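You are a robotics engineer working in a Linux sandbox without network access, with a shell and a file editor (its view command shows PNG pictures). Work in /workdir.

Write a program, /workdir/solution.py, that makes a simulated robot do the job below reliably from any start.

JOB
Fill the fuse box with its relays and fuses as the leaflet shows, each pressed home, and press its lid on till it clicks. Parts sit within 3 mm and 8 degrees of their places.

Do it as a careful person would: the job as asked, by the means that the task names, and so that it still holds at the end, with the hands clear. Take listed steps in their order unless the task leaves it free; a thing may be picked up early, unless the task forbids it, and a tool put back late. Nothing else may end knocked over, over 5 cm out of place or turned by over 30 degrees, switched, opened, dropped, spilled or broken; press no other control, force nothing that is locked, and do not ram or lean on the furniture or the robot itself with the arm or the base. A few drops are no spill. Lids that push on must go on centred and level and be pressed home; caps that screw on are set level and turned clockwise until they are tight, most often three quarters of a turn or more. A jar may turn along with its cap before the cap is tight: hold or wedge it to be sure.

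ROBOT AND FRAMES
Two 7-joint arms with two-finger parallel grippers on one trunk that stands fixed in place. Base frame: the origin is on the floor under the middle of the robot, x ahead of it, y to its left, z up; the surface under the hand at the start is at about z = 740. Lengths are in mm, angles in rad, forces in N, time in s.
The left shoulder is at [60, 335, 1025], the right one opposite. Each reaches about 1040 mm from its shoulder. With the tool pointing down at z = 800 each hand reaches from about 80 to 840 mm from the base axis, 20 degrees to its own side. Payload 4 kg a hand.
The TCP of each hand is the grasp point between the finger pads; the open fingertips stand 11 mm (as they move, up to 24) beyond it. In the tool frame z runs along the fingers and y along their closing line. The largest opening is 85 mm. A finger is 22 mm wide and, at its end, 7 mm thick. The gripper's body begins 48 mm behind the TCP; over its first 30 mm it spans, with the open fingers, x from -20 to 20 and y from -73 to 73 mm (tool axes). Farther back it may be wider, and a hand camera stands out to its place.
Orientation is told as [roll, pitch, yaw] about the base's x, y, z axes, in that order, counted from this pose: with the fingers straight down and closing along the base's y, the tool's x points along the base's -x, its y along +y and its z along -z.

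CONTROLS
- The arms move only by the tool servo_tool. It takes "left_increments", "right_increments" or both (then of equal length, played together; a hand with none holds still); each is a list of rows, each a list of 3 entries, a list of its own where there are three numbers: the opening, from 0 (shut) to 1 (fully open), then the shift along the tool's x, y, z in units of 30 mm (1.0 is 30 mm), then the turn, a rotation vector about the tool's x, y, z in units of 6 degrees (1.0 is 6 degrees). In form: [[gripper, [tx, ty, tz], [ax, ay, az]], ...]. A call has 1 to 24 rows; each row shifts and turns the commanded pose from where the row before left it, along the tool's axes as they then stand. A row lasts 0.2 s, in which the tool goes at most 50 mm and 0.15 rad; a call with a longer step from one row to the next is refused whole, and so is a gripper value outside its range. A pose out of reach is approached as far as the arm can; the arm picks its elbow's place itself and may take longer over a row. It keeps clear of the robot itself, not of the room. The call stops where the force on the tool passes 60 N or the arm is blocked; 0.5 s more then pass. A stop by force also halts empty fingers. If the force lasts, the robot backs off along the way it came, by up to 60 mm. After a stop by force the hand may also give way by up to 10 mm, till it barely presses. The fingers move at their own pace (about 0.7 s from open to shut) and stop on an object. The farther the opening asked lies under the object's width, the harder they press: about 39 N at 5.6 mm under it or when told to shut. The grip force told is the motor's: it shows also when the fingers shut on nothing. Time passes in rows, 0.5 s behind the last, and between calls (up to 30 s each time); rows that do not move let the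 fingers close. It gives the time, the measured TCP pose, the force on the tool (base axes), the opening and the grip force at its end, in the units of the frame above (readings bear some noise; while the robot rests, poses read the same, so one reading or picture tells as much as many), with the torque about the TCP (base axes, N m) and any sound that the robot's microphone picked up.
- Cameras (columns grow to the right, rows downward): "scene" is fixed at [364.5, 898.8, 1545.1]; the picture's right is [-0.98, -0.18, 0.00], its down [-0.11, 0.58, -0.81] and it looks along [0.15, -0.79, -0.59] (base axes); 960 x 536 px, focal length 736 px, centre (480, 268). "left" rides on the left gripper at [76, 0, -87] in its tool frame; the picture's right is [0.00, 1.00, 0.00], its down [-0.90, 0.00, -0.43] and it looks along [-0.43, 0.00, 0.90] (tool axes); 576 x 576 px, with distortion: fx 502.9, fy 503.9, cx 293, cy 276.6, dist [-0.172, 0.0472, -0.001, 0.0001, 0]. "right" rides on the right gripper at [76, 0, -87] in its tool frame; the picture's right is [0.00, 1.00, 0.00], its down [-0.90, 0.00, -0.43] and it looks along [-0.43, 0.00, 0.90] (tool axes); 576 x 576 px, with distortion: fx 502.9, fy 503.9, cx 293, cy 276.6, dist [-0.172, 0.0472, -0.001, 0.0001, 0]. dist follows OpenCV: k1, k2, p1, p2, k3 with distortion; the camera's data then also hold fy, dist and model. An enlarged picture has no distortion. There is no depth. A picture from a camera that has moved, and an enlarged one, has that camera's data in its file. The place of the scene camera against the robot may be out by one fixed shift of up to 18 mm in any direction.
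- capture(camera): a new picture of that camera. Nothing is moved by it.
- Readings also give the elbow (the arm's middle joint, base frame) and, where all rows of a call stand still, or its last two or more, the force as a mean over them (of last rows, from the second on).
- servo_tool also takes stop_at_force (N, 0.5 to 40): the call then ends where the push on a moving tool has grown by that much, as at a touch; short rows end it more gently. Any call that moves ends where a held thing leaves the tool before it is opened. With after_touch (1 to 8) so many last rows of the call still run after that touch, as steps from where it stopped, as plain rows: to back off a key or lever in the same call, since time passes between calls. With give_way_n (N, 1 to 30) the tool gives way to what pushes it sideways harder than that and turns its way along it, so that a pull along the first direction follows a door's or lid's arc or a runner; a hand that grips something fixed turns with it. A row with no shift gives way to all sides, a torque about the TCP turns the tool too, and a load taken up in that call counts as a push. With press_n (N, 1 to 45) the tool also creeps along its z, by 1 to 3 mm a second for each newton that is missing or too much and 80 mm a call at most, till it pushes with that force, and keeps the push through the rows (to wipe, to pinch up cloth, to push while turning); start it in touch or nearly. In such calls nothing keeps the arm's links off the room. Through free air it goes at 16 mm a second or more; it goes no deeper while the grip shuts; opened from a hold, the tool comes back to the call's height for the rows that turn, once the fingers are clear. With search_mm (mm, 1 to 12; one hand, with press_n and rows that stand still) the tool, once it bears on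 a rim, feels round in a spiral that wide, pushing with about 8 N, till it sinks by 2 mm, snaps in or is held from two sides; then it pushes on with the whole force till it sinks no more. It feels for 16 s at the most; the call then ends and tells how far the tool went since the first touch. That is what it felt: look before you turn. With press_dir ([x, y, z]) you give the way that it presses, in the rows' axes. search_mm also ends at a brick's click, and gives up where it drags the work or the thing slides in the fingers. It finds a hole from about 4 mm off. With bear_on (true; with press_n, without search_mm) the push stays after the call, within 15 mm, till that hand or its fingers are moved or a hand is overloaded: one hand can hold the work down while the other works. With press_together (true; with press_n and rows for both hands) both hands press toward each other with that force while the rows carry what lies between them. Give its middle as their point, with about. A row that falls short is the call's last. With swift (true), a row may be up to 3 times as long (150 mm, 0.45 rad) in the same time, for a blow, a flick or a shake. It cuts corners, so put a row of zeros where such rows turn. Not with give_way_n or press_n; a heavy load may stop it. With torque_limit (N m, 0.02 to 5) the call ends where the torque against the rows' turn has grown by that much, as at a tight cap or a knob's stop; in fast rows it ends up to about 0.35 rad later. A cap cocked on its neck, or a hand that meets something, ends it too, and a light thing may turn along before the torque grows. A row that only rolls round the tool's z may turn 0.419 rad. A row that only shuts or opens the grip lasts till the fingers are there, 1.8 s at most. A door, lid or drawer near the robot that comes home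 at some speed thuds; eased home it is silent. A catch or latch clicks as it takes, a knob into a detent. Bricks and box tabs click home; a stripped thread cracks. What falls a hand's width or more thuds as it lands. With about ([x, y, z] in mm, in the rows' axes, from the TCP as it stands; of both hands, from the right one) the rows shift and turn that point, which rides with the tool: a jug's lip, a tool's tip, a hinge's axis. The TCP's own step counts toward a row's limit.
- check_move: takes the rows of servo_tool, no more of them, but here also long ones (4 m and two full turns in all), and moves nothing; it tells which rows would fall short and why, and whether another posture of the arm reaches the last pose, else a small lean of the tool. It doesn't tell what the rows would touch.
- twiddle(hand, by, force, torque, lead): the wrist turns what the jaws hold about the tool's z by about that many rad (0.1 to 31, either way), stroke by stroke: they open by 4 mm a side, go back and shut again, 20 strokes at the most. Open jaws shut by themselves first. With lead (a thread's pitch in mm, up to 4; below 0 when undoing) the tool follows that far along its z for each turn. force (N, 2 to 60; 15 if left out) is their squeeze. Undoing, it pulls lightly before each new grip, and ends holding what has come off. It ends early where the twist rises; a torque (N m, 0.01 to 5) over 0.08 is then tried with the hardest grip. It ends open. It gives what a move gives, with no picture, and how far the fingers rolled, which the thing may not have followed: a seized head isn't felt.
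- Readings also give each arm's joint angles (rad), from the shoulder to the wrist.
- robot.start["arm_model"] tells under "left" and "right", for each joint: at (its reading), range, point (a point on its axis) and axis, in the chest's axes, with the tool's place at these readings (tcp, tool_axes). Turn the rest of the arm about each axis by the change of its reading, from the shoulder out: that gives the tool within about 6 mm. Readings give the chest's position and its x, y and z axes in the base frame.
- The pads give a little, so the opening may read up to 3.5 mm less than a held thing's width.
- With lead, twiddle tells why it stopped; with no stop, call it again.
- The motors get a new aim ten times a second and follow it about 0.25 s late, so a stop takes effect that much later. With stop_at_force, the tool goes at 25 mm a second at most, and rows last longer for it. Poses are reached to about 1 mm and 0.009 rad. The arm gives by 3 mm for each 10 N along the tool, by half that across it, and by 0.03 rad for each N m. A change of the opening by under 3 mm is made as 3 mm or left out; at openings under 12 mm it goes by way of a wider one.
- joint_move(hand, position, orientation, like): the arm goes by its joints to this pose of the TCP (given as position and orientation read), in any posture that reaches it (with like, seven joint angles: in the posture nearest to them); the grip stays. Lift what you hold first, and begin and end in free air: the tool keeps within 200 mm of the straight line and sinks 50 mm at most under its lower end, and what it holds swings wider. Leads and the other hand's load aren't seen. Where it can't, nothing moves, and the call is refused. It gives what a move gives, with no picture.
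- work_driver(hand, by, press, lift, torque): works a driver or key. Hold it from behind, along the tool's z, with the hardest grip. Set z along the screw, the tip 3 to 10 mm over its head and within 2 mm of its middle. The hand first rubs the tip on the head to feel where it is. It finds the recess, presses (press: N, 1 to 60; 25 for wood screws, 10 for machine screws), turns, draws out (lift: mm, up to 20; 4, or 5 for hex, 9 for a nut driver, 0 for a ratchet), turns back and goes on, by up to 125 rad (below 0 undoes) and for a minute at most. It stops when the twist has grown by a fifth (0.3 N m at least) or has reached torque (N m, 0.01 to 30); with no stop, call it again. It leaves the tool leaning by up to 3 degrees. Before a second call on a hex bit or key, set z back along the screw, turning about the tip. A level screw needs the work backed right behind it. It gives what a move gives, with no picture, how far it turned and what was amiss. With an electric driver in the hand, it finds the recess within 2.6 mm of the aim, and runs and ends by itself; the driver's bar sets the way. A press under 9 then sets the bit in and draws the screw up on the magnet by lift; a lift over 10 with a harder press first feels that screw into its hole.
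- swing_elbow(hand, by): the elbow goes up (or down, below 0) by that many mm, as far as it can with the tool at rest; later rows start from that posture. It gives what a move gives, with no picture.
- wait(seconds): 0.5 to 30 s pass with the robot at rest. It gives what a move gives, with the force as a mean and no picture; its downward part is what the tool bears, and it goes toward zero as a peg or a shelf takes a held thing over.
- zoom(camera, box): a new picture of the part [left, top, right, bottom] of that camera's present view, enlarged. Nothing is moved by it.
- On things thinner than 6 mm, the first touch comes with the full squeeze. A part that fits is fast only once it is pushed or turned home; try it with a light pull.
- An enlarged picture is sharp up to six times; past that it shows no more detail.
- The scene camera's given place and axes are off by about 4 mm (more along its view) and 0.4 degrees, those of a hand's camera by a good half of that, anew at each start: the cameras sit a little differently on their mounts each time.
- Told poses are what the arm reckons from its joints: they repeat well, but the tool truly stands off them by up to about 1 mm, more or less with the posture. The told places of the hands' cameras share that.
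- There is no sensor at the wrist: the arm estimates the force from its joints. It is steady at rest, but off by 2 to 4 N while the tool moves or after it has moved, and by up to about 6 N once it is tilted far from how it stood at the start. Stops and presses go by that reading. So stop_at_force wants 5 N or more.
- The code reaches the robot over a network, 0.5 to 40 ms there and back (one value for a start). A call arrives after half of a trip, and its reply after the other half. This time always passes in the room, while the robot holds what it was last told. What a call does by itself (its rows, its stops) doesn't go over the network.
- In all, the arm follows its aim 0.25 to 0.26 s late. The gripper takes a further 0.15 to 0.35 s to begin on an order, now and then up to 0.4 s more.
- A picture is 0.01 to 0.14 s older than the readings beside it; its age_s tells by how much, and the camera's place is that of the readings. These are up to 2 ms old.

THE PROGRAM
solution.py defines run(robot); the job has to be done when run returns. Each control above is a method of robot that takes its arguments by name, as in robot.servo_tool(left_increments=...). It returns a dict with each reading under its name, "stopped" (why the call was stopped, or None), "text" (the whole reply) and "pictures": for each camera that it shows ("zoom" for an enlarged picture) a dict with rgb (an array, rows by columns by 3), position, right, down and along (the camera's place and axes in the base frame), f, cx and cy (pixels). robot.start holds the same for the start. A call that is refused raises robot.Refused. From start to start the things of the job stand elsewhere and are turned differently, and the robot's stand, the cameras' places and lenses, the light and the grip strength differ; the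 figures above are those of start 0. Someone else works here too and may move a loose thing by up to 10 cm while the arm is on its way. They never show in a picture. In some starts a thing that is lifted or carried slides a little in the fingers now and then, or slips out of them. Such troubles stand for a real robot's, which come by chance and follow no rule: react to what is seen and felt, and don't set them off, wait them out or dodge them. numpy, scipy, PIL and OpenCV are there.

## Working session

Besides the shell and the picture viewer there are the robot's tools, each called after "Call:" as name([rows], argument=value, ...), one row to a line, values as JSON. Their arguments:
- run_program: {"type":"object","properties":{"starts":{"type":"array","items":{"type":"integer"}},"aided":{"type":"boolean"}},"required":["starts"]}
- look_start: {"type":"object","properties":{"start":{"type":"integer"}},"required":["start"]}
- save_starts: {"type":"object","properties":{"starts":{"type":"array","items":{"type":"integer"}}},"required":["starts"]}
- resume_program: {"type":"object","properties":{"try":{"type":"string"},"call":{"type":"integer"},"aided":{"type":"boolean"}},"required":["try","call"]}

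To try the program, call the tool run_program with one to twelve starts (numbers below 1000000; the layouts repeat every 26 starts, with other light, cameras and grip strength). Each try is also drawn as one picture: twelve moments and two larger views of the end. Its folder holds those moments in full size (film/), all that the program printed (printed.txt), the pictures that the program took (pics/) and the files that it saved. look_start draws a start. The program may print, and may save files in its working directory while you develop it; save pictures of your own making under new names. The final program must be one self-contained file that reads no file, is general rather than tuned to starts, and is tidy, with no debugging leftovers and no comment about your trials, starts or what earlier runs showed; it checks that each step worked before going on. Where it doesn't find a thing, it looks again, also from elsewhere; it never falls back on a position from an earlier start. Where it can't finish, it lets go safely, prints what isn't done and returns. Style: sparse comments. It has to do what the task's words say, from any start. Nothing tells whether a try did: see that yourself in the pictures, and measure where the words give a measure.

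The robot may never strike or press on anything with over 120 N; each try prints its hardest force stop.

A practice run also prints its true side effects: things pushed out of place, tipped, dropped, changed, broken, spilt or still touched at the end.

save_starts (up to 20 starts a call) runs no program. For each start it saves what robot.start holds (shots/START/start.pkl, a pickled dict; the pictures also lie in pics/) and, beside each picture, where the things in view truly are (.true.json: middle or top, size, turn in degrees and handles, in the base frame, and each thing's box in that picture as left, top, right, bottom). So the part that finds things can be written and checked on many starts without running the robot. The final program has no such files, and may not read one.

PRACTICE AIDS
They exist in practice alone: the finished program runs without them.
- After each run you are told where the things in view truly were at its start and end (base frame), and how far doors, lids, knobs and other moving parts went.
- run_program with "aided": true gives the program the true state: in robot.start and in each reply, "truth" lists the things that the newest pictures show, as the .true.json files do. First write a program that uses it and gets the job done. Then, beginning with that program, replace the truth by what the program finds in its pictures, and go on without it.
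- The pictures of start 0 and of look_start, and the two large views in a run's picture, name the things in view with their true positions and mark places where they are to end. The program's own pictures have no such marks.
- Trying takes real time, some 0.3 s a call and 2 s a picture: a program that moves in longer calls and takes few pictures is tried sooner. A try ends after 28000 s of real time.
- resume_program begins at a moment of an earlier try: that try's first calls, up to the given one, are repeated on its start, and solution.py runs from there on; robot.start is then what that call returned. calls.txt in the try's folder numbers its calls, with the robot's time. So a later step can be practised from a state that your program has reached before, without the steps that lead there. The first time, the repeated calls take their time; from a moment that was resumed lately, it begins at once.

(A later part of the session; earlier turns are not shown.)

Call:
run_program(starts=[0,1,4,7,8,9,13,15,19,21,22,25])

```text
start 0: the program ran to its end; ended at 1484 s after 707 calls; force stops 0; side effects: none; picture: runs/023_start0/film.png
truly, at the start (base frame, mm): black cube relay middle [742.0, -131.0, 754.0], turned 63.0 degrees; green cube relay middle [737.0, 131.0, 754.0], turned -18.0 degrees; black cube relay middle [717.0, -45.0, 762.0], turned 9.0 degrees; grey cube relay middle [663.0, 78.0, 772.0], turned -90.0 degrees; blue slim relay middle [738.0, -226.0, 748.0], turned 87.0 degrees; brown slim relay middle [711.0, 21.0, 756.0], turned 9.0 degrees; large orange fuse middle [604.0, 58.0, 765.0], turned -90.0 degrees; large red fuse middle [496.0, 154.0, 752.0], turned 34.0 degrees; large green fuse middle [600.0, 177.0, 749.0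], turned 114.0 degrees; small red fuse middle [590.0, -59.0, 751.0], turned -79.0 degrees; small blue fuse middle [506.0, 93.0, 751.0], turned -137.0 degrees; small yellow fuse middle [519.0, -58.0, 751.0], turned -31.0 degrees; small white fuse middle [541.0, 187.0, 743.0], turned 141.0 degrees; small red fuse middle [482.0, -138.0, 743.0], turned -96.0 degrees; small purple fuse middle [450.0, -9.0, 743.0], turned 81.0 degrees; small blue fuse middle [486.0, -112.0, 746.0], turned 140.0 degrees
truly, at the end (base frame, mm): black cube relay middle [643.0, -124.0, 791.0], turned -91.0 degrees; green cube relay middle [643.0, -168.0, 791.0], turned -90.0 degrees; black cube relay middle [642.0, -212.0, 791.0], turned -90.0 degrees; grey cube relay middle [642.0, -256.0, 791.0], turned -90.0 degrees; brown slim relay middle [599.0, -265.0, 791.0], turned -90.0 degrees; large orange fuse middle [600.0, -149.0, 784.0], turned 90.0 degrees; large red fuse middle [600.0, -189.0, 784.0], turned 90.0 degrees; large green fuse middle [599.0, -230.0, 784.0], turned 90.0 degrees; small red fuse middle [561.0, -114.0, 784.0], turned 90.0 degrees; small blue fuse middle [561.0, -264.0, 784.0], turned -90.0 degrees; small yellow fuse middle [561.0, -164.0, 784.0], turned 90.0 degrees; small white fuse middle [560.0, -189.0, 784.0], turned -90.0 degrees; small purple fuse middle [560.0, -239.0, 784.0], turned 90.0 degrees; fuse box lid middle [600.0, -190.0, 802.0], turned -90.0 degrees; open fuse box middle [606.0, -190.0, 766.0], turned -90.0 degrees; blue kit board middle [605.0, -190.0, 752.0], turned -90.0 degrees

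start 1: the program ran to its end; ended at 1846 s after 915 calls; force stops 0; side effects: none; picture: runs/023_start1/film.png
truly, at the start (base frame, mm): black cube relay middle [796.0, 13.0, 754.0], turned 1.0 degrees; green cube relay middle [784.0, 221.0, 756.0], turned 11.0 degrees; black cube relay middle [796.0, 98.0, 754.0], turned -167.0 degrees; grey cube relay middle [780.0, 269.0, 758.0], turned 13.0 degrees; blue slim relay middle [758.0, -48.0, 756.0], turned 24.0 degrees; brown slim relay middle [655.0, 116.0, 772.0], turned -90.0 degrees; large orange fuse middle [538.0, 211.0, 750.0], turned 140.0 degrees; large red fuse middle [679.0, 291.0, 744.0], turned 48.0 degrees; large green fuse middle [654.0, 196.0, 765.0], turned -90.0 degrees; small red fuse middle [556.0, 163.0, 751.0], turned 26.0 degrees; small blue fuse middle [496.0, 185.0, 743.0], turned -130.0 degrees; small yellow fuse middle [525.0, -10.0, 743.0], turned -166.0 degrees; small white fuse middle [513.0, 123.0, 743.0], turned 34.0 degrees; small red fuse middle [646.0, 40.0, 751.0], turned 79.0 degrees; small purple fuse middle [633.0, 280.0, 743.0], turned 163.0 degrees; small blue fuse middle [528.0, 146.0, 743.0], turned -161.0 degrees
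truly, at the end (base frame, mm): green cube relay middle [692.0, -68.0, 791.0], turned -89.0 degrees; black cube relay middle [692.0, -24.0, 791.0], turned -90.0 degrees; grey cube relay middle [693.0, -156.0, 791.0], turned -89.0 degrees; blue slim relay middle [649.0, -14.0, 791.0], turned -90.0 degrees; brown slim relay middle [650.0, -166.0, 791.0], turned -90.0 degrees; large orange fuse middle [649.0, -49.0, 784.0], turned 90.0 degrees; large red fuse middle [649.0, -89.0, 784.0], turned -90.0 degrees; large green fuse middle [650.0, -131.0, 784.0], turned -90.0 degrees; small red fuse middle [611.0, -115.0, 784.0], turned -90.0 degrees; small blue fuse middle [611.0, -40.0, 784.0], turned 90.0 degrees; small yellow fuse middle [611.0, -65.0, 784.0], turned -90.0 degrees; small white fuse middle [611.0, -90.0, 784.0], turned -90.0 degrees; small red fuse middle [610.0, -15.0, 784.0], turned -90.0 degrees; small purple fuse middle [611.0, -140.0, 784.0], turned 90.0 degrees; small blue fuse middle [611.0, -165.0, 784.0], turned -90.0 degrees; fuse box lid middle [649.0, -90.0, 802.0], turned -89.0 degrees

start 4: the program ran to its end; ended at 1655 s after 840 calls; force stops 0; side effects: fb small6 is still touched; picture: runs/023_start4/film.png
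truly, at the start (base frame, mm): black cube relay middle [737.0, -45.0, 754.0], turned 143.0 degrees; green cube relay middle [708.0, 46.0, 762.0], turned -9.0 degrees; black cube relay middle [744.0, -128.0, 758.0], turned 95.0 degrees; grey cube relay middle [667.0, 188.0, 756.0], turned 101.0 degrees; blue slim relay middle [704.0, -22.0, 756.0], turned 29.0 degrees; brown slim relay middle [645.0, -63.0, 756.0], turned -173.0 degrees; large orange fuse middle [502.0, 145.0, 752.0], turned -154.0 degrees; large red fuse middle [500.0, -13.0, 752.0], turned 15.0 degrees; large green fuse middle [446.0, -122.0, 744.0], turned 128.0 degrees; small red fuse middle [603.0, 57.0, 757.0], turned -3.0 degrees; small blue fuse middle [454.0, 127.0, 743.0], turned -80.0 degrees; small yellow fuse middle [511.0, -56.0, 751.0], turned -142.0 degrees; small white fuse middle [497.0, 88.0, 751.0], turned 35.0 degrees; small red fuse middle [451.0, 31.0, 743.0], turned -9.0 degrees; small purple fuse middle [486.0, 19.0, 749.0], turned 174.0 degrees; small blue fuse middle [517.0, 183.0, 743.0], turned 48.0 degrees
truly, at the end (base frame, mm): black cube relay middle [643.0, -123.0, 791.0], turned -90.0 degrees; green cube relay middle [643.0, -167.0, 791.0], turned -89.0 degrees; black cube relay middle [643.0, -211.0, 792.0], turned -90.0 degrees; grey cube relay middle [643.0, -255.0, 791.0], turned -90.0 degrees; blue slim relay middle [600.0, -113.0, 791.0], turned -90.0 degrees; brown slim relay middle [600.0, -265.0, 791.0], turned -90.0 degrees; large orange fuse middle [600.0, -149.0, 784.0], turned -90.0 degrees; large red fuse middle [600.0, -189.0, 784.0], turned -90.0 degrees; large green fuse middle [600.0, -229.0, 784.0], turned 90.0 degrees; small red fuse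 middle [561.0, -114.0, 784.0], turned 90.0 degrees; small blue fuse middle [454.0, 127.0, 743.0], turned -80.0 degrees; small yellow fuse middle [561.0, -164.0, 784.0], turned 90.0 degrees; small white fuse middle [561.0, -189.0, 784.0], turned -90.0 degrees; small red fuse middle [561.0, -214.0, 784.0], turned 90.0 degrees; small purple fuse middle [380.0, 409.0, 908.0], turned 91.0 degrees; small blue fuse middle [561.0, -139.0, 784.0], turned 90.0 degrees
Not done: purple small fuse, blue small fuse, black lid

start 7: the program ran to its end; ended at 1782 s after 850 calls; force stops 0; side effects: none; picture: runs/023_start7/film.png
truly, at the start (base frame, mm): black cube relay middle [712.0, 50.0, 762.0], turned 14.0 degrees; green cube relay middle [722.0, 171.0, 760.0], turned 0.0 degrees; black cube relay middle [748.0, -69.0, 754.0], turned 34.0 degrees; grey cube relay middle [718.0, 248.0, 762.0], turned -18.0 degrees; blue slim relay middle [707.0, -20.0, 756.0], turned 5.0 degrees; brown slim relay middle [730.0, 95.0, 748.0], turned 100.0 degrees; large orange fuse middle [495.0, 108.0, 754.0], turned -93.0 degrees; large red fuse middle [473.0, 218.0, 746.0], turned 53.0 degrees; large green fuse middle [635.0, 280.0, 747.0], turned -136.0 degrees; small red fuse middle [503.0, 242.0, 751.0], turned -99.0 degrees; small blue fuse middle [550.0, 281.0, 743.0], turned 167.0 degrees; small yellow fuse middle [479.0, -43.0, 743.0], turned -99.0 degrees; small white fuse middle [474.0, 137.0, 743.0], turned -43.0 degrees; small red fuse middle [468.0, -25.0, 743.0], turned 93.0 degrees; small purple fuse middle [590.0, 279.0, 743.0], turned -74.0 degrees; small blue fuse middle [506.0, 294.0, 743.0], turned 59.0 degrees
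truly, at the end (base frame, mm): green cube relay middle [642.0, -68.0, 792.0], turned -89.0 degrees; grey cube relay middle [642.0, -156.0, 791.0], turned -90.0 degrees; brown slim relay middle [600.0, -166.0, 791.0], turned -90.0 degrees; large red fuse middle [599.0, -89.0, 784.0], turned -90.0 degrees; large green fuse middle [599.0, -130.0, 784.0], turned 90.0 degrees; small red fuse middle [560.0, -115.0, 784.0], turned 90.0 degrees; small blue fuse middle [561.0, -165.0, 784.0], turned 90.0 degrees; small purple fuse middle [561.0, -140.0, 784.0], turned 90.0 degrees; small blue fuse middle [560.0, -40.0, 784.0], turned 90.0 degrees; fuse box lid middle [599.0, -90.0, 802.0], turned -90.0 degrees; return label middle [600.0, 660.0, 815.0], turned -90.0 degrees; label feeder middle [626.0, 660.0, 777.0], turned -90.0 degrees; open fuse box middle [605.0, -90.0, 766.0], turned -90.0 degrees

start 8: the program ran to its end; ended at 1865 s after 914 calls; force stops 0; side effects: none; picture: runs/023_start8/film.png
truly, at the start (base frame, mm): black cube relay middle [683.0, 34.0, 762.0], turned -60.0 degrees; green cube relay middle [713.0, 228.0, 772.0], turned -90.0 degrees; black cube relay middle [793.0, 130.0, 754.0], turned -132.0 degrees; grey cube relay middle [775.0, 242.0, 760.0], turned 9.0 degrees; blue slim relay middle [809.0, 64.0, 748.0], turned 84.0 degrees; brown slim relay middle [801.0, -31.0, 748.0], turned 79.0 degrees; large orange fuse middle [529.0, 43.0, 747.0], turned -23.0 degrees; large red fuse middle [595.0, 283.0, 747.0], turned -132.0 degrees; large green fuse middle [539.0, 173.0, 750.0], turned -177.0 degrees; small red fuse middle [535.0, 203.0, 746.0], turned -45.0 degrees; small blue fuse middle [511.0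, 275.0, 743.0], turned -48.0 degrees; small yellow fuse middle [551.0, 239.0, 751.0], turned 174.0 degrees; small white fuse middle [539.0, -44.0, 747.0], turned -180.0 degrees; small red fuse middle [503.0, -4.0, 743.0], turned -54.0 degrees; small purple fuse middle [565.0, 115.0, 751.0], turned 93.0 degrees; small blue fuse middle [654.0, 236.0, 759.0], turned -1.0 degrees
truly, at the end (base frame, mm): black cube relay middle [693.0, -112.0, 791.0], turned -90.0 degrees; green cube relay middle [693.0, -68.0, 791.0], turned -90.0 degrees; black cube relay middle [693.0, -24.0, 791.0], turned -90.0 degrees; grey cube relay middle [693.0, -156.0, 791.0], turned -90.0 degrees; blue slim relay middle [650.0, -14.0, 791.0], turned -90.0 degrees; large orange fuse middle [650.0, -50.0, 784.0], turned -90.0 degrees; large red fuse middle [650.0, -90.0, 784.0], turned 90.0 degrees; large green fuse middle [650.0, -130.0, 784.0], turned 90.0 degrees; small red fuse middle [611.0, -115.0, 784.0], turned 90.0 degrees; small blue fuse middle [611.0, -165.0, 784.0], turned -90.0 degrees; small yellow fuse middle [610.0, -65.0, 784.0], turned 90.0 degrees; small red fuse middle [610.0, -15.0, 784.0], turned 90.0 degrees; small purple fuse middle [612.0, -140.0, 784.0], turned -90.0 degrees; small blue fuse middle [611.0, -40.0, 784.0], turned 90.0 degrees; fuse box lid middle [650.0, -90.0, 802.0], turned -90.0 degrees; return label middle [650.0, 660.0, 815.0], turned -90.0 degrees

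start 9: the program ran to its end; ended at 1690 s after 811 calls; force stops 0; side effects: none; picture: runs/023_start9/film.png
truly, at the start (base frame, mm): black cube relay middle [740.0, 98.0, 754.0], turned 16.0 degrees; green cube relay middle [730.0, 214.0, 756.0], turned 16.0 degrees; black cube relay middle [737.0, -63.0, 754.0], turned 97.0 degrees; grey cube relay middle [660.0, 279.0, 756.0], turned 87.0 degrees; blue slim relay middle [741.0, -19.0, 748.0], turned 92.0 degrees; brown slim relay middle [700.0, 123.0, 756.0], turned -86.0 degrees; large orange fuse middle [525.0, 274.0, 750.0], turned -101.0 degrees; large red fuse middle [581.0, 281.0, 748.0], turned -45.0 degrees; large green fuse middle [394.0, 70.0, 744.0], turned 36.0 degrees; small red fuse middle [449.0, 45.0, 743.0], turned -145.0 degrees; small blue fuse middle [626.0, 282.0, 743.0], turned 61.0 degrees; small yellow fuse middle [467.0, 235.0, 743.0], turned -64.0 degrees; small white fuse middle [453.0, 267.0, 743.0], turned -39.0 degrees; small red fuse middle [504.0, 180.0, 751.0], turned -144.0 degrees; small purple fuse middle [510.0, 138.0, 751.0], turned 25.0 degrees; small blue fuse middle [466.0, 76.0, 743.0], turned -143.0 degrees
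truly, at the end (base frame, mm): black cube relay middle [642.0, -24.0, 791.0], turned -90.0 degrees; green cube relay middle [642.0, -68.0, 791.0], turned -91.0 degrees; grey cube relay middle [642.0, -156.0, 791.0], turned -91.0 degrees; brown slim relay middle [599.0, -166.0, 791.0], turned -90.0 degrees; large orange fuse middle [599.0, -49.0, 784.0], turned -90.0 degrees; large red fuse middle [599.0, -89.0, 784.0], turned -90.0 degrees; small blue fuse middle [560.0, -165.0, 784.0], turned 90.0 degrees; small yellow fuse middle [561.0, -65.0, 784.0], turned 90.0 degrees; small white fuse middle [561.0, -90.0, 784.0], turned 90.0 degrees; small red fuse middle [560.0, -115.0, 784.0], turned 90.0 degrees; small purple fuse middle [560.0, -140.0, 784.0], turned 90.0 degrees; fuse box lid middle [599.0, -90.0, 802.0], turned -90.0 degrees; return label middle [600.0, 660.0, 815.0], turned -90.0 degrees; label feeder middle [626.0, 660.0, 777.0], turned -90.0 degrees; open fuse box middle [605.0, -90.0, 766.0], turned -90.0 degrees; blue t-shirt middle [758.0, -591.0, 784.0], its own corners (two of the hem, then the upper outer ends) [[750.0, -498.0, 743.0], [777.0, -602.0, 742.0], [629.0, -511.0, 752.0], [818.0, -523.0, 741.0]], the middle of its top edge [726.0, -702.0, 744.0], 12% lying open

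start 13: the program ran to its end; ended at 1757 s after 901 calls; force stops 0; side effects: none; picture: runs/023_start13/film.png
truly, at the start (base frame, mm): black cube relay middle [761.0, -16.0, 762.0], turned 15.0 degrees; green cube relay middle [775.0, 216.0, 759.0], turned 28.0 degrees; black cube relay middle [713.0, 28.0, 772.0], turned -90.0 degrees; grey cube relay middle [713.0, 128.0, 772.0], turned -90.0 degrees; blue slim relay middle [805.0, -95.0, 748.0], turned 17.0 degrees; brown slim relay middle [769.0, 29.0, 754.0], turned 0.0 degrees; large orange fuse middle [560.0, -5.0, 752.0], turned 140.0 degrees; large red fuse middle [552.0, 197.0, 752.0], turned -42.0 degrees; large green fuse middle [390.0, 94.0, 744.0], turned -6.0 degrees; small red fuse middle [504.0, 201.0, 743.0], turned -108.0 degrees; small blue fuse middle [511.0, 93.0, 743.0], turned 41.0 degrees; small yellow fuse middle [518.0, -11.0, 743.0], turned -74.0 degrees; small white fuse middle [520.0, 39.0, 743.0], turned 5.0 degrees; small red fuse middle [529.0, -48.0, 743.0], turned -115.0 degrees; small purple fuse middle [650.0, 26.0, 768.0], turned -138.0 degrees; small blue fuse middle [557.0, 115.0, 751.0], turned -140.0 degrees
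truly, at the end (base frame, mm): black cube relay middle [693.0, -162.0, 791.0], turned -90.0 degrees; green cube relay middle [693.0, -118.0, 791.0], turned -90.0 degrees; black cube relay middle [693.0, -74.0, 791.0], turned -90.0 degrees; grey cube relay middle [693.0, -206.0, 791.0], turned -90.0 degrees; blue slim relay middle [650.0, -64.0, 791.0], turned -90.0 degrees; large orange fuse middle [650.0, -99.0, 784.0], turned 90.0 degrees; large red fuse middle [650.0, -139.0, 784.0], turned -90.0 degrees; large green fuse middle [650.0, -179.0, 784.0], turned 90.0 degrees; small red fuse middle [611.0, -65.0, 784.0], turned 90.0 degrees; small blue fuse middle [612.0, -90.0, 784.0], turned 90.0 degrees; small yellow fuse middle [611.0, -115.0, 784.0], turned -90.0 degrees; small white fuse middle [611.0, -140.0, 784.0], turned -90.0 degrees; small red fuse middle [611.0, -165.0, 784.0], turned -90.0 degrees; small purple fuse middle [611.0, -190.0, 784.0], turned -90.0 degrees; small blue fuse middle [364.0, -178.0, 743.0], turned 164.0 degrees; fuse box lid middle [719.0, -406.0, 775.0], turned -163.0 degrees
Not done: blue small fuse, black lid

start 15: the program ran to its end; ended at 1767 s after 853 calls; force stops 0; side effects: none; picture: runs/023_start15/film.png
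truly, at the start (base frame, mm): black cube relay middle [663.0, 128.0, 772.0], turned -90.0 degrees; green cube relay middle [681.0, 279.0, 758.0], turned 79.0 degrees; black cube relay middle [752.0, -36.0, 754.0], turned 115.0 degrees; grey cube relay middle [729.0, 210.0, 759.0], turned -15.0 degrees; blue slim relay middle [751.0, 132.0, 748.0], turned 31.0 degrees; brown slim relay middle [728.0, -107.0, 748.0], turned 74.0 degrees; large orange fuse middle [490.0, 191.0, 747.0], turned -90.0 degrees; large red fuse middle [505.0, 147.0, 752.0], turned 160.0 degrees; large green fuse middle [523.0, 36.0, 752.0], turned 11.0 degrees; small red fuse middle [562.0, 271.0, 747.0], turned 90.0 degrees; small blue fuse middle [448.0, 102.0, 743.0], turned -121.0 degrees; small yellow fuse middle [453.0, 160.0, 743.0], turned -36.0 degrees; small white fuse middle [477.0, -19.0, 743.0], turned 172.0 degrees; small red fuse middle [477.0, 44.0, 743.0], turned 173.0 degrees; small purple fuse middle [491.0, 247.0, 749.0], turned 180.0 degrees; small blue fuse middle [604.0, 277.0, 743.0], turned -147.0 degrees
truly, at the end (base frame, mm): black cube relay middle [642.0, -112.0, 791.0], turned -90.0 degrees; green cube relay middle [642.0, -68.0, 791.0], turned -89.0 degrees; grey cube relay middle [642.0, -156.0, 791.0], turned -90.0 degrees; large orange fuse middle [599.0, -49.0, 784.0], turned -90.0 degrees; large red fuse middle [599.0, -89.0, 784.0], turned 90.0 degrees; small red fuse middle [561.0, -15.0, 784.0], turned -90.0 degrees; small yellow fuse middle [561.0, -65.0, 784.0], turned 90.0 degrees; small purple fuse middle [561.0, -140.0, 784.0], turned 90.0 degrees; small blue fuse middle [561.0, -165.0, 784.0], turned -90.0 degrees; fuse box lid middle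 [599.0, -90.0, 802.0], turned -90.0 degrees; return label middle [600.0, 660.0, 815.0], turned -90.0 degrees; label feeder middle [626.0, 660.0, 777.0], turned -90.0 degrees; open fuse box middle [605.0, -90.0, 766.0], turned -90.0 degrees

start 19: the program ran to its end; ended at 1802 s after 862 calls; force stops 0; side effects: none; picture: runs/023_start19/film.png
truly, at the start (base frame, mm): black cube relay middle [735.0, 24.0, 758.0], turned -5.0 degrees; green cube relay middle [705.0, 180.0, 762.0], turned 4.0 degrees; black cube relay middle [649.0, -282.0, 762.0], turned 18.0 degrees; grey cube relay middle [663.0, 128.0, 772.0], turned -90.0 degrees; blue slim relay middle [707.0, 77.0, 756.0], turned -88.0 degrees; brown slim relay middle [742.0, -47.0, 748.0], turned -179.0 degrees; large orange fuse middle [394.0, 84.0, 744.0], turned 51.0 degrees; large red fuse middle [373.0, 201.0, 744.0], turned 178.0 degrees; large green fuse middle [481.0, 60.0, 748.0], turned -37.0 degrees; small red fuse middle [494.0, -13.0, 751.0], turned -174.0 degrees; small blue fuse middle [604.0, 107.0, 757.0], turned 0.0 degrees; small yellow fuse middle [481.0, -81.0, 749.0], turned -39.0 degrees; small white fuse middle [397.0, 233.0, 743.0], turned -109.0 degrees; small red fuse middle [547.0, 20.0, 765.0], turned -90.0 degrees; small purple fuse middle [539.0, 244.0, 743.0], turned -87.0 degrees; small blue fuse middle [491.0, 160.0, 748.0], turned -180.0 degrees
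truly, at the end (base frame, mm): green cube relay middle [642.0, -118.0, 791.0], turned -89.0 degrees; grey cube relay middle [643.0, -206.0, 791.0], turned -90.0 degrees; blue slim relay middle [599.0, -64.0, 791.0], turned -90.0 degrees; small blue fuse middle [561.0, -90.0, 784.0], turned -90.0 degrees; small white fuse middle [560.0, -140.0, 784.0], turned 90.0 degrees; small purple fuse middle [561.0, -190.0, 784.0], turned -90.0 degrees; small blue fuse middle [561.0, -215.0, 784.0], turned 90.0 degrees; fuse box lid middle [599.0, -140.0, 802.0], turned -90.0 degrees; return label middle [600.0, 610.0, 815.0], turned -90.0 degrees; label feeder middle [626.0, 610.0, 777.0], turned -90.0 degrees; open fuse box middle [605.0, -140.0, 766.0], turned -90.0 degrees; blue kit board middle [605.0, -140.0, 752.0], turned -90.0 degrees

start 21: the program ran to its end; ended at 2018 s after 969 calls; force stops 0; side effects: none; picture: runs/023_start21/film.png
truly, at the start (base frame, mm): black cube relay middle [804.0, -20.0, 754.0], turned 114.0 degrees; green cube relay middle [713.0, 228.0, 772.0], turned -90.0 degrees; black cube relay middle [792.0, 32.0, 754.0], turned -141.0 degrees; grey cube relay middle [768.0, 150.0, 762.0], turned 16.0 degrees; blue slim relay middle [652.0, 32.0, 756.0], turned -64.0 degrees; brown slim relay middle [778.0, -121.0, 751.0], turned 0.0 degrees; large orange fuse middle [552.0, 210.0, 752.0], turned 90.0 degrees; large red fuse middle [648.0, 278.0, 748.0], turned 131.0 degrees; large green fuse middle [550.0, 272.0, 750.0], turned 85.0 degrees; small red fuse middle [553.0, 154.0, 751.0], turned 75.0 degrees; small blue fuse middle [516.0, 40.0, 743.0], turned -59.0 degrees; small yellow fuse middle [509.0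, 281.0, 743.0], turned -107.0 degrees; small white fuse middle [531.0, 114.0, 743.0], turned -102.0 degrees; small red fuse middle [534.0, -5.0, 745.0], turned 138.0 degrees; small purple fuse middle [605.0, 287.0, 743.0], turned 40.0 degrees; small blue fuse middle [555.0, 65.0, 751.0], turned 36.0 degrees
truly, at the end (base frame, mm): green cube relay middle [693.0, -68.0, 792.0], turned -91.0 degrees; black cube relay middle [692.0, -23.0, 792.0], turned -90.0 degrees; grey cube relay middle [692.0, -156.0, 791.0], turned -89.0 degrees; blue slim relay middle [649.0, -14.0, 791.0], turned -90.0 degrees; brown slim relay middle [650.0, -166.0, 791.0], turned -90.0 degrees; large orange fuse middle [649.0, -49.0, 784.0], turned 90.0 degrees; large red fuse middle [649.0, -90.0, 784.0], turned 90.0 degrees; large green fuse middle [649.0, -129.0, 784.0], turned 90.0 degrees; small red fuse middle [610.0, -115.0, 784.0], turned 90.0 degrees; small blue fuse middle [610.0, -40.0, 784.0], turned -90.0 degrees; small yellow fuse middle [611.0, -65.0, 784.0], turned 90.0 degrees; small white fuse middle [610.0, -90.0, 784.0], turned -90.0 degrees; small red fuse middle [610.0, -15.0, 784.0], turned 90.0 degrees; small purple fuse middle [611.0, -140.0, 784.0], turned 90.0 degrees; small blue fuse middle [611.0, -165.0, 784.0], turned -90.0 degrees; fuse box lid middle [649.0, -90.0, 802.0], turned -90.0 degrees

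start 22: the program ran to its end; ended at 1709 s after 796 calls; force stops 0; side effects: none; picture: runs/023_start22/film.png
truly, at the start (base frame, mm): black cube relay middle [811.0, 34.0, 754.0], turned -10.0 degrees; green cube relay middle [734.0, 239.0, 754.0], turned 58.0 degrees; black cube relay middle [713.0, 28.0, 772.0], turned -90.0 degrees; grey cube relay middle [766.0, 181.0, 762.0], turned -7.0 degrees; blue slim relay middle [767.0, -78.0, 756.0], turned -2.0 degrees; brown slim relay middle [759.0, 72.0, 756.0], turned -17.0 degrees; large orange fuse middle [552.0, 49.0, 752.0], turned 15.0 degrees; large red fuse middle [587.0, -18.0, 752.0], turned -97.0 degrees; large green fuse middle [501.0, -33.0, 744.0], turned 8.0 degrees; small red fuse middle [650.0, 236.0, 743.0], turned 68.0 degrees; small blue fuse middle [525.0, 201.0, 743.0], turned -135.0 degrees; small yellow fuse middle [541.0, 120.0, 749.0], turned -180.0 degrees; small white fuse middle [528.0, 235.0, 743.0], turned -167.0 degrees; small red fuse middle [513.0, 165.0, 743.0], turned -40.0 degrees; small purple fuse middle [622.0, -16.0, 751.0], turned -177.0 degrees; small blue fuse middle [690.0, 222.0, 747.0], turned 74.0 degrees
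truly, at the end (base frame, mm): green cube relay middle [692.0, -118.0, 791.0], turned -89.0 degrees; black cube relay middle [692.0, -162.0, 791.0], turned -90.0 degrees; grey cube relay middle [692.0, -207.0, 791.0], turned -91.0 degrees; large orange fuse middle [649.0, -100.0, 784.0], turned -90.0 degrees; large red fuse middle [649.0, -140.0, 784.0], turned -90.0 degrees; small red fuse middle [611.0, -65.0, 784.0], turned 90.0 degrees; small blue fuse middle [611.0, -90.0, 784.0], turned 90.0 degrees; small yellow fuse middle [611.0, -115.0, 784.0], turned -90.0 degrees; small white fuse middle [610.0, -140.0, 784.0], turned 90.0 degrees; small red fuse middle [610.0, -165.0, 784.0], turned -90.0 degrees; small purple fuse middle [611.0, -190.0, 784.0], turned 90.0 degrees; small blue fuse middle [611.0, -215.0, 784.0], turned -90.0 degrees; fuse box lid middle [649.0, -140.0, 802.0], turned -90.0 degrees; return label middle [650.0, 610.0, 815.0], turned -90.0 degrees; label feeder middle [676.0, 610.0, 777.0], turned -90.0 degrees; open fuse box middle [655.0, -140.0, 766.0], turned -90.0 degrees

start 25: the program ran to its end; ended at 1606 s after 771 calls; force stops 0; side effects: none; picture: runs/023_start25/film.png
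truly, at the start (base frame, mm): black cube relay middle [763.0, 0.0, 754.0], turned -72.0 degrees; green cube relay middle [708.0, 70.0, 762.0], turned 13.0 degrees; black cube relay middle [728.0, -152.0, 758.0], turned 0.0 degrees; grey cube relay middle [719.0, 120.0, 762.0], turned 5.0 degrees; blue slim relay middle [755.0, -94.0, 748.0], turned -5.0 degrees; brown slim relay middle [647.0, -63.0, 756.0], turned 0.0 degrees; large orange fuse middle [485.0, -75.0, 749.0], turned 151.0 degrees; large red fuse middle [411.0, 20.0, 744.0], turned -14.0 degrees; large green fuse middle [534.0, 178.0, 748.0], turned -9.0 degrees; small red fuse middle [508.0, 35.0, 751.0], turned 166.0 degrees; small blue fuse middle [479.0, 90.0, 743.0], turned 148.0 degrees; small yellow fuse middle [450.0, -99.0, 743.0], turned -55.0 degrees; small white fuse middle [483.0, 180.0, 743.0], turned 113.0 degrees; small red fuse middle [475.0, 129.0, 743.0], turned 60.0 degrees; small purple fuse middle [461.0, 8.0, 743.0], turned 59.0 degrees; small blue fuse middle [575.0, -57.0, 751.0], turned 8.0 degrees
truly, at the end (base frame, mm): green cube relay middle [643.0, -168.0, 791.0], turned -91.0 degrees; grey cube relay middle [643.0, -255.0, 791.0], turned -90.0 degrees; blue slim relay middle [600.0, -114.0, 791.0], turned -90.0 degrees; brown slim relay middle [600.0, -265.0, 791.0], turned -90.0 degrees; large orange fuse middle [600.0, -149.0, 784.0], turned 90.0 degrees; large red fuse middle [600.0, -189.0, 784.0], turned -90.0 degrees; large green fuse middle [600.0, -229.0, 784.0], turned -90.0 degrees; small red fuse middle [561.0, -215.0, 784.0], turned -90.0 degrees; small blue fuse middle [561.0, -140.0, 784.0], turned 90.0 degrees; small white fuse middle [561.0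, -190.0, 784.0], turned 90.0 degrees; small red fuse middle [561.0, -115.0, 784.0], turned -90.0 degrees; small purple fuse middle [560.0, -240.0, 784.0], turned 90.0 degrees; small blue fuse middle [561.0, -265.0, 784.0], turned 90.0 degrees; fuse box lid middle [600.0, -190.0, 802.0], turned -90.0 degrees; return label middle [600.0, 560.0, 815.0], turned -90.0 degrees; label feeder middle [626.0, 560.0, 777.0], turned -90.0 degrees
```

```bash
cd /workdir; sort -k2 -n /tmp/mem.log | tail -1; grep -h END runs/023*/debug.txt | tr '\n' ';'; echo; grep -E "TROUBLE|heard|refused|travel stopped|  search [a-z]" runs/023*/debug.txt | sed -E 's/runs.023_start//; s/.debug.txt: */ /; s/stopped in row.*left the tool.*/LEFT/' | cut -c1-150
```

```text
18:06:48 3143 0.52
END 1483.5 cpu 168.311064608 rss 383;END 1846.2 cpu 137.106542709 rss 389;END 1757.1 cpu 161.201164015 rss 411;END 1767.1 cpu 134.084600784 rss 395;END 1801.8 cpu 173.370036403 rss 390;END 2018.4 cpu 170.722006404 rss 384;END 1709.4 cpu 144.023319563 rss 387;END 1605.9 cpu 135.249026299 rss 398;END 1654.9 cpu 161.237387195 rss 396;END 1782.0 cpu 157.751875644 rss 396;END 1864.5 cpu 168.693809518 rss 386;END 1690.2 cpu 118.880384981 rss 387;
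0 TROUBLE the fingers did not close on the blue small fuse 1194.4
1 TROUBLE the fingers did not close on the grey cube relay 292.6
1 TROUBLE the grey cube relay is no longer where it was 298.5
1 search grey cube relay [844.69 227.92 754.45] 0.6854968861098563
1 travel stopped left LEFT
1 TROUBLE the yellow small fuse has slipped out of the fingers 1052.7
1 search yellow small fuse [437.42 -50.4  743.7 ] 0.8185218689660084
1 TROUBLE the fingers did not close on the purple small fuse 1604.7
1 TROUBLE the fingers did not close on the purple small fuse 1673.5
1 heard thud 1769.4
1 travel stopped right LEFT
1 TROUBLE the black lid has slipped out of the fingers 1769.4
1 search black lid [ 484.76 -160.78  767.24] 0.7551500797271729
13 travel stopped left LEFT
13 TROUBLE the blue small fuse has slipped out of the fingers 1073.6
13 search blue small fuse [434.11  36.33 742.26] 0.7563601016882816
13 heard thud 1165.9
13 travel stopped right LEFT
13 TROUBLE the blue small fuse has slipped out of the fingers 1165.9
13 search blue small fuse None 0.6980059742927551
13 TROUBLE the blue small fuse is not in sight 1249.5
13 search blue small fuse None 0.6980059742927551
13 TROUBLE the blue small fuse is not in sight 1323.0
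13 search blue small fuse [709.81 176.14 759.8 ] 0.27291730931030683
13 TROUBLE there is no room to take the blue small fuse 1412.1
13 TROUBLE there is no room to take the blue small fuse 1412.1
13 TROUBLE there is no room to take the blue small fuse 1412.1
13 TROUBLE there is no room to take the blue small fuse 1412.1
13 travel stopped left LEFT
13 TROUBLE the yellow small fuse has slipped out of the fingers 1440.0
13 search yellow small fuse [522.16 -58.09 742.93] 0.6319805794469083
13 TROUBLE there is no room to take the blue small fuse 1749.8
13 TROUBLE there is no room to take the blue small fuse 1749.8
13 TROUBLE there is no room to take the blue small fuse 1749.8
13 TROUBLE there is no room to take the blue small fuse 1749.8
13 TROUBLE there is no room to take the blue small fuse 1749.8
13 TROUBLE there is no room to take the blue small fuse 1749.8
13 TROUBLE there is no room to take the blue small fuse 1749.8
13 TROUBLE there is no room to take the blue small fuse 1749.8
15 travel stopped right None [732.39 173.87 812.33] [502.6 -69.7 933.6] [621.65  25.78  -2.11] [1.052, 1.251, 1.674, 2.368, 1.042, -2.047, 3.061]
15 TROUBLE the fingers did not close on the white small fuse 1084.6
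15 TROUBLE the fingers did not close on the white small fuse 1106.7
15 travel stopped left LEFT
15 TROUBLE the red small fuse has slipped out of the fingers 1221.5
15 search red small fuse [482.85   9.16 743.23] 0.7627577525484053
15 TROUBLE the fingers did not close on the purple small fuse 1612.1
19 TROUBLE the fingers did not close on the blue small fuse 1276.3
19 TROUBLE the fingers did not close on the blue small fuse 1308.1
19 TROUBLE the fingers did not close on the blue small fuse 1339.7
19 TROUBLE the fingers did not close on the blue small fuse 1369.2
19 TROUBLE the fingers did not close on the blue small fuse 1389.0
19 TROUBLE the fingers did not close on the blue small fuse 1415.5
19 TROUBLE the fingers did not close on the blue small fuse 1454.8
19 TROUBLE the blue small fuse has slipped out of the fingers 1650.1
19 search blue small fuse [420.56  43.12 742.16] 0.720893595989351
21 travel stopped right LEFT
21 TROUBLE the brown slim relay has slipped out of the fingers 560.9
21 search brown slim relay [ 477.32 -115.12  747.22] 0.7682267354681968
21 heard thud 714.7
21 travel stopped left LEFT
21 TROUBLE the orange large fuse has slipped out of the fingers 714.7
21 search orange large fuse [431.65  41.11 745.24] 0.7789695669958608
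21 TROUBLE the fingers did not close on the red large fuse 829.9
21 TROUBLE the fingers did not close on the red large fuse 849.0
21 TROUBLE the fingers did not close on the red large fuse 878.5
21 TROUBLE the fingers did not close on the red large fuse 899.5
21 TROUBLE the blue small fuse does not click 1589.9
21 heard thud 1619.0
21 travel stopped right LEFT
21 TROUBLE the blue small fuse has slipped out of the fingers 1619.0
21 search blue small fuse [475.92 -22.49 745.6 ] 0.4241907755689087
21 refused it found no way there; nothing moved
22 travel stopped left None [581.97 -70.88 921.24] [607.7  15.9 961.1] [568.3   45.35   2.49] [3.063, -1.079, 1.621, 1.332, 1.319, 1.452, 2.15]
22 travel stopped right None [760.88  39.29 843.66] [510.3 -95.1 927.9] [634.09  36.46  -1.71] [1.038, 1.297, 1.747, 2.386, 1.054, -2.051, 3.06]
22 TROUBLE the fingers did not close on the red large fuse 834.9
22 TROUBLE the red small fuse is no longer where it was 1123.6
22 search red small fuse [474.92 118.36 742.05] 0.7000175271034489
25 TROUBLE the black cube relay is no longer where it was 266.6
25 search black cube relay [839.12  38.93 753.72] 0.7421689852285981
4 TROUBLE the fingers did not close on the red small fuse 990.5
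4 TROUBLE the fingers did not close on the red small fuse 1012.5
4 TROUBLE the fingers did not close on the red small fuse 1062.1
4 TROUBLE the fingers did not close on the red small fuse 1091.2
4 travel stopped left None [409.6   27.41 868.5 ] [431.8  24.3 854.5] [383.13  40.18   2.52] [-0.483, 1.051, -1.07, 2.288, 3.077, 0.264, 3.042]
4 refused it found no way there; nothing moved
4 travel stopped left None [409.6   27.41 868.5 ] [428.   22.5 956.4] [383.13  40.18   2.52] [-0.632, 0.836, -1.283, 2.208, 3.081, -0.042, 3.037]
4 refused it found no way there; nothing moved
4 travel stopped left None [409.6   27.41 868.5 ] [427.   22.  968.8] [383.13  40.18   2.52] [-0.649, 0.812, -1.309, 2.189, 3.077, -0.084, 3.035]
4 TROUBLE the left hand does not get there 1571.9
4 refused it found no way there; nothing moved
4 travel stopped left None [409.6   27.41 868.5 ] [426.8  21.5 969.5] [383.13  40.18   2.52] [-0.649, 0.813, -1.311, 2.185, 3.075, -0.093, 3.039]
4 refused it found no way there; nothing moved
4 travel stopped left None [409.6   27.41 868.5 ] [427.   21.7 969.6] [383.13  40.18   2.52] [-0.651, 0.813, -1.311, 2.183, 3.072, -0.094, 3.042]
4 refused it found no way there; nothing moved
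4 travel stopped left None [409.6   27.41 868.5 ] [425.9  20.7 970.3] [383.13  40.18   2.52] [-0.646, 0.803, -1.309, 2.183, 3.07, -0.098, 3.046]
4 TROUBLE the left hand does not get there 1579.4
4 refused it found no way there; nothing moved
4 travel stopped left None [409.6   27.41 868.5 ] [425.4  20.  969.9] [383.13  40.18   2.52] [-0.644, 0.803, -1.309, 2.185, 3.067, -0.096, 3.049]
4 refused it found no way there; nothing moved
4 travel stopped left None [409.6   27.41 868.5 ] [425.1  19.7 970.4] [383.13  40.18   2.52] [-0.644, 0.803, -1.311, 2.185, 3.063, -0.096, 3.051]
4 refused it found no way there; nothing moved
4 travel stopped left None [409.6   27.41 868.5 ] [424.2  18.8 969.9] [383.13  40.18   2.52] [-0.641, 0.801, -1.309, 2.19, 3.065, -0.086, 3.06]
4 TROUBLE the left hand does not get there 1586.9
4 refused it found no way there; nothing moved
4 travel stopped left None [409.6   27.41 868.5 ] [423.5  17.9 970.3] [383.13  40.18   2.52] [-0.639, 0.799, -1.309, 2.19, 3.061, -0.086, 3.06]
4 refused it found no way there; nothing moved
4 travel stopped left None [409.6   27.41 868.5 ] [423.4  17.5 969.4] [383.13  40.18   2.52] [-0.634, 0.796, -1.306, 2.189, 3.06, -0.087, 3.063]
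4 refused it found no way there; nothing moved
4 travel stopped left None [409.6   27.41 868.5 ] [422.7  16.2 970.3] [383.13  40.18   2.52] [-0.628, 0.782, -1.304, 2.189, 3.054, -0.087, 3.061]
4 TROUBLE the left hand does not get there 1594.4
4 refused it found no way there; nothing moved
4 travel stopped left None [409.6   27.41 868.5 ] [422.1  16.  969.8] [383.13  40.18   2.52] [-0.627, 0.791, -1.304, 2.189, 3.054, -0.086, 3.068]
4 refused it found no way there; nothing moved
4 travel stopped left None [409.6   27.41 868.5 ] [421.8  15.5 970.2] [383.13  40.18   2.52] [-0.625, 0.784, -1.302, 2.185, 3.051, -0.091, 3.068]
4 refused it found no way there; nothing moved
4 travel stopped left None [409.6   27.41 868.5 ] [421.6  15.6 969.9] [383.13  40.18   2.52] [-0.62, 0.773, -1.297, 2.187, 3.047, -0.091, 3.07]
4 TROUBLE the left hand does not get there 1602.0
4 refused it found no way there; nothing moved
4 travel stopped left None [409.6   27.41 868.5 ] [421.   14.6 970.2] [383.13  40.18   2.52] [-0.618, 0.771, -1.299, 2.187, 3.044, -0.089, 3.07]
4 refused it found no way there; nothing moved
4 travel stopped left None [409.6   27.41 868.5 ] [420.6  14.4 969.4] [383.13  40.18   2.52] [-0.618, 0.771, -1.299, 2.19, 3.042, -0.086, 3.074]
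4 refused it found no way there; nothing moved
4 travel stopped left None [409.6   27.41 868.5 ] [419.8  13.8 970.4] [383.13  40.18   2.52] [-0.618, 0.771, -1.3, 2.187, 3.042, -0.093, 3.077]
4 TROUBLE the left hand does not get there 1609.5
4 refused it found no way there; nothing moved
4 travel stopped left None [409.6   27.41 868.5 ] [419.   12.7 969.6] [383.13  40.18   2.52] [-0.611, 0.77, -1.295, 2.185, 3.04, -0.091, 3.079]
4 refused it found no way there; nothing moved
4 travel stopped left None [409.6   27.41 868.5 ] [419.5  12.2 970.3] [383.13  40.18   2.52] [-0.607, 0.759, -1.293, 2.183, 3.037, -0.096, 3.079]
4 refused it found no way there; nothing moved
4 travel stopped left None [409.6   27.41 868.5 ] [418.2  11.2 970.2] [383.13  40.18   2.52] [-0.604, 0.757, -1.293, 2.187, 3.033, -0.089, 3.079]
4 TROUBLE the left hand does not get there 1617.1
4 refused it found no way there; nothing moved
4 travel stopped left None [409.6   27.41 868.5 ] [417.8  10.9 970. ] [383.13  40.18   2.52] [-0.602, 0.757, -1.292, 2.185, 3.037, -0.093, 3.079]
4 refused it found no way there; nothing moved
4 travel stopped left None [409.6   27.41 868.5 ] [417.6  10.6 969.6] [383.13  40.18   2.52] [-0.599, 0.754, -1.29, 2.185, 3.039, -0.094, 3.081]
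4 refused it found no way there; nothing moved
4 travel stopped left None [409.6   27.41 868.5 ] [417.    9.7 970.3] [383.13  40.18   2.52] [-0.597, 0.747, -1.29, 2.19, 3.04, -0.082, 3.081]
4 TROUBLE the left hand does not get there 1624.7
4 refused it found no way there; nothing moved
4 travel stopped left None [416.26  51.29 795.8 ] [416.6   9.7 968.2] [462.43  44.4    0.04] [-0.578, 0.721, -1.271, 2.18, 3.04, -0.103, 3.075]
4 refused it found no way there; nothing moved
4 travel stopped left None [416.26  51.29 795.8 ] [415.2  10.2 966.6] [462.43  44.4    0.04] [-0.545, 0.658, -1.236, 2.159, 3.044, -0.148, 3.072]
4 refused it found no way there; nothing moved
4 travel stopped left None [416.26  51.29 795.8 ] [414.  10. 966.] [462.43  44.4    0.04] [-0.506, 0.609, -1.201, 2.133, 3.053, -0.202, 3.072]
4 refused it found no way there; nothing moved
4 travel stopped left None [416.51  63.82 797.41] [413.4  11.  968.8] [424.61  30.79   1.1 ] [-0.518, 0.604, -1.211, 2.131, 3.049, -0.211, 3.072]
4 refused it found no way there; nothing moved
4 travel stopped left None [416.51  63.82 797.41] [413.6  11.  968.3] [424.61  30.79   1.1 ] [-0.511, 0.6, -1.204, 2.122, 3.049, -0.223, 3.072]
4 refused it found no way there; nothing moved
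4 travel stopped left None [416.51  63.82 797.41] [411.9  10.4 968.5] [424.61  30.79   1.1 ] [-0.506, 0.595, -1.203, 2.119, 3.049, -0.236, 3.07]
4 refused it found no way there; nothing moved
4 travel stopped left None [416.74  63.66 796.54] [412.2  10.6 969. ] [427.32  31.11   1.07] [-0.504, 0.597, -1.199, 2.105, 3.051, -0.26, 3.07]
4 refused it found no way there; nothing moved
4 travel stopped left None [416.74  63.66 796.54] [412.2  11.1 968.9] [427.32  31.11   1.07] [-0.506, 0.593, -1.201, 2.108, 3.051, -0.257, 3.07]
4 refused it found no way there; nothing moved
4 travel stopped left None [416.74  63.66 796.54] [411.9  11.4 969.5] [427.32  31.11   1.07] [-0.504, 0.588, -1.199, 2.103, 3.053, -0.267, 3.068]
4 refused it found no way there; nothing moved
7 travel stopped right stopped in row 6 (right hand): the arm was blocked; the commanded pose is now the measured one [ 380. -400.  930.] [ 417.5 -168
7 travel stopped right stopped in row 4 (right hand): the arm was blocked; the commanded pose is now the measured one [ 380. -400.  930.] [ 412.7 -180
7 travel stopped right stopped in row 4 (right hand): the arm was blocked (upper arm on something outside); the commanded pose is now the measured one
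7 TROUBLE the right hand does not get there 283.6
7 travel stopped right stopped in row 3 (right hand): the arm was blocked (upper arm on something outside); the commanded pose is now the measured one
7 travel stopped right stopped in row 3 (right hand): the arm was blocked (upper arm on something outside); the commanded pose is now the measured one
7 refused it found no way there; nothing moved
7 TROUBLE the fingers did not close on the blue small fuse 1579.8
7 TROUBLE the fingers did not close on the blue small fuse 1604.0
8 TROUBLE the blue slim relay does not click 537.9
8 travel stopped left LEFT
8 TROUBLE the orange large fuse has slipped out of the fingers 678.2
8 search orange large fuse [529.64  36.15 748.68] 0.7239945089014268
8 travel stopped left LEFT
8 TROUBLE the blue small fuse has slipped out of the fingers 1223.2
8 search blue small fuse [518.37 153.37 742.4 ] 0.6789657727676011
8 TROUBLE the fingers did not close on the blue small fuse 1291.2
8 TROUBLE the fingers did not close on the white small fuse 1542.4
8 TROUBLE the fingers did not close on the purple small fuse 1721.7
9 TROUBLE the fingers did not close on the green large fuse 743.5
9 TROUBLE the green large fuse is no longer where it was 748.6
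9 search green large fuse [420.7  125.96 744.61] 0.8627930766531526
9 TROUBLE the fingers did not close on the white small fuse 1274.0
9 TROUBLE the fingers did not close on the yellow small fuse 1544.5
```

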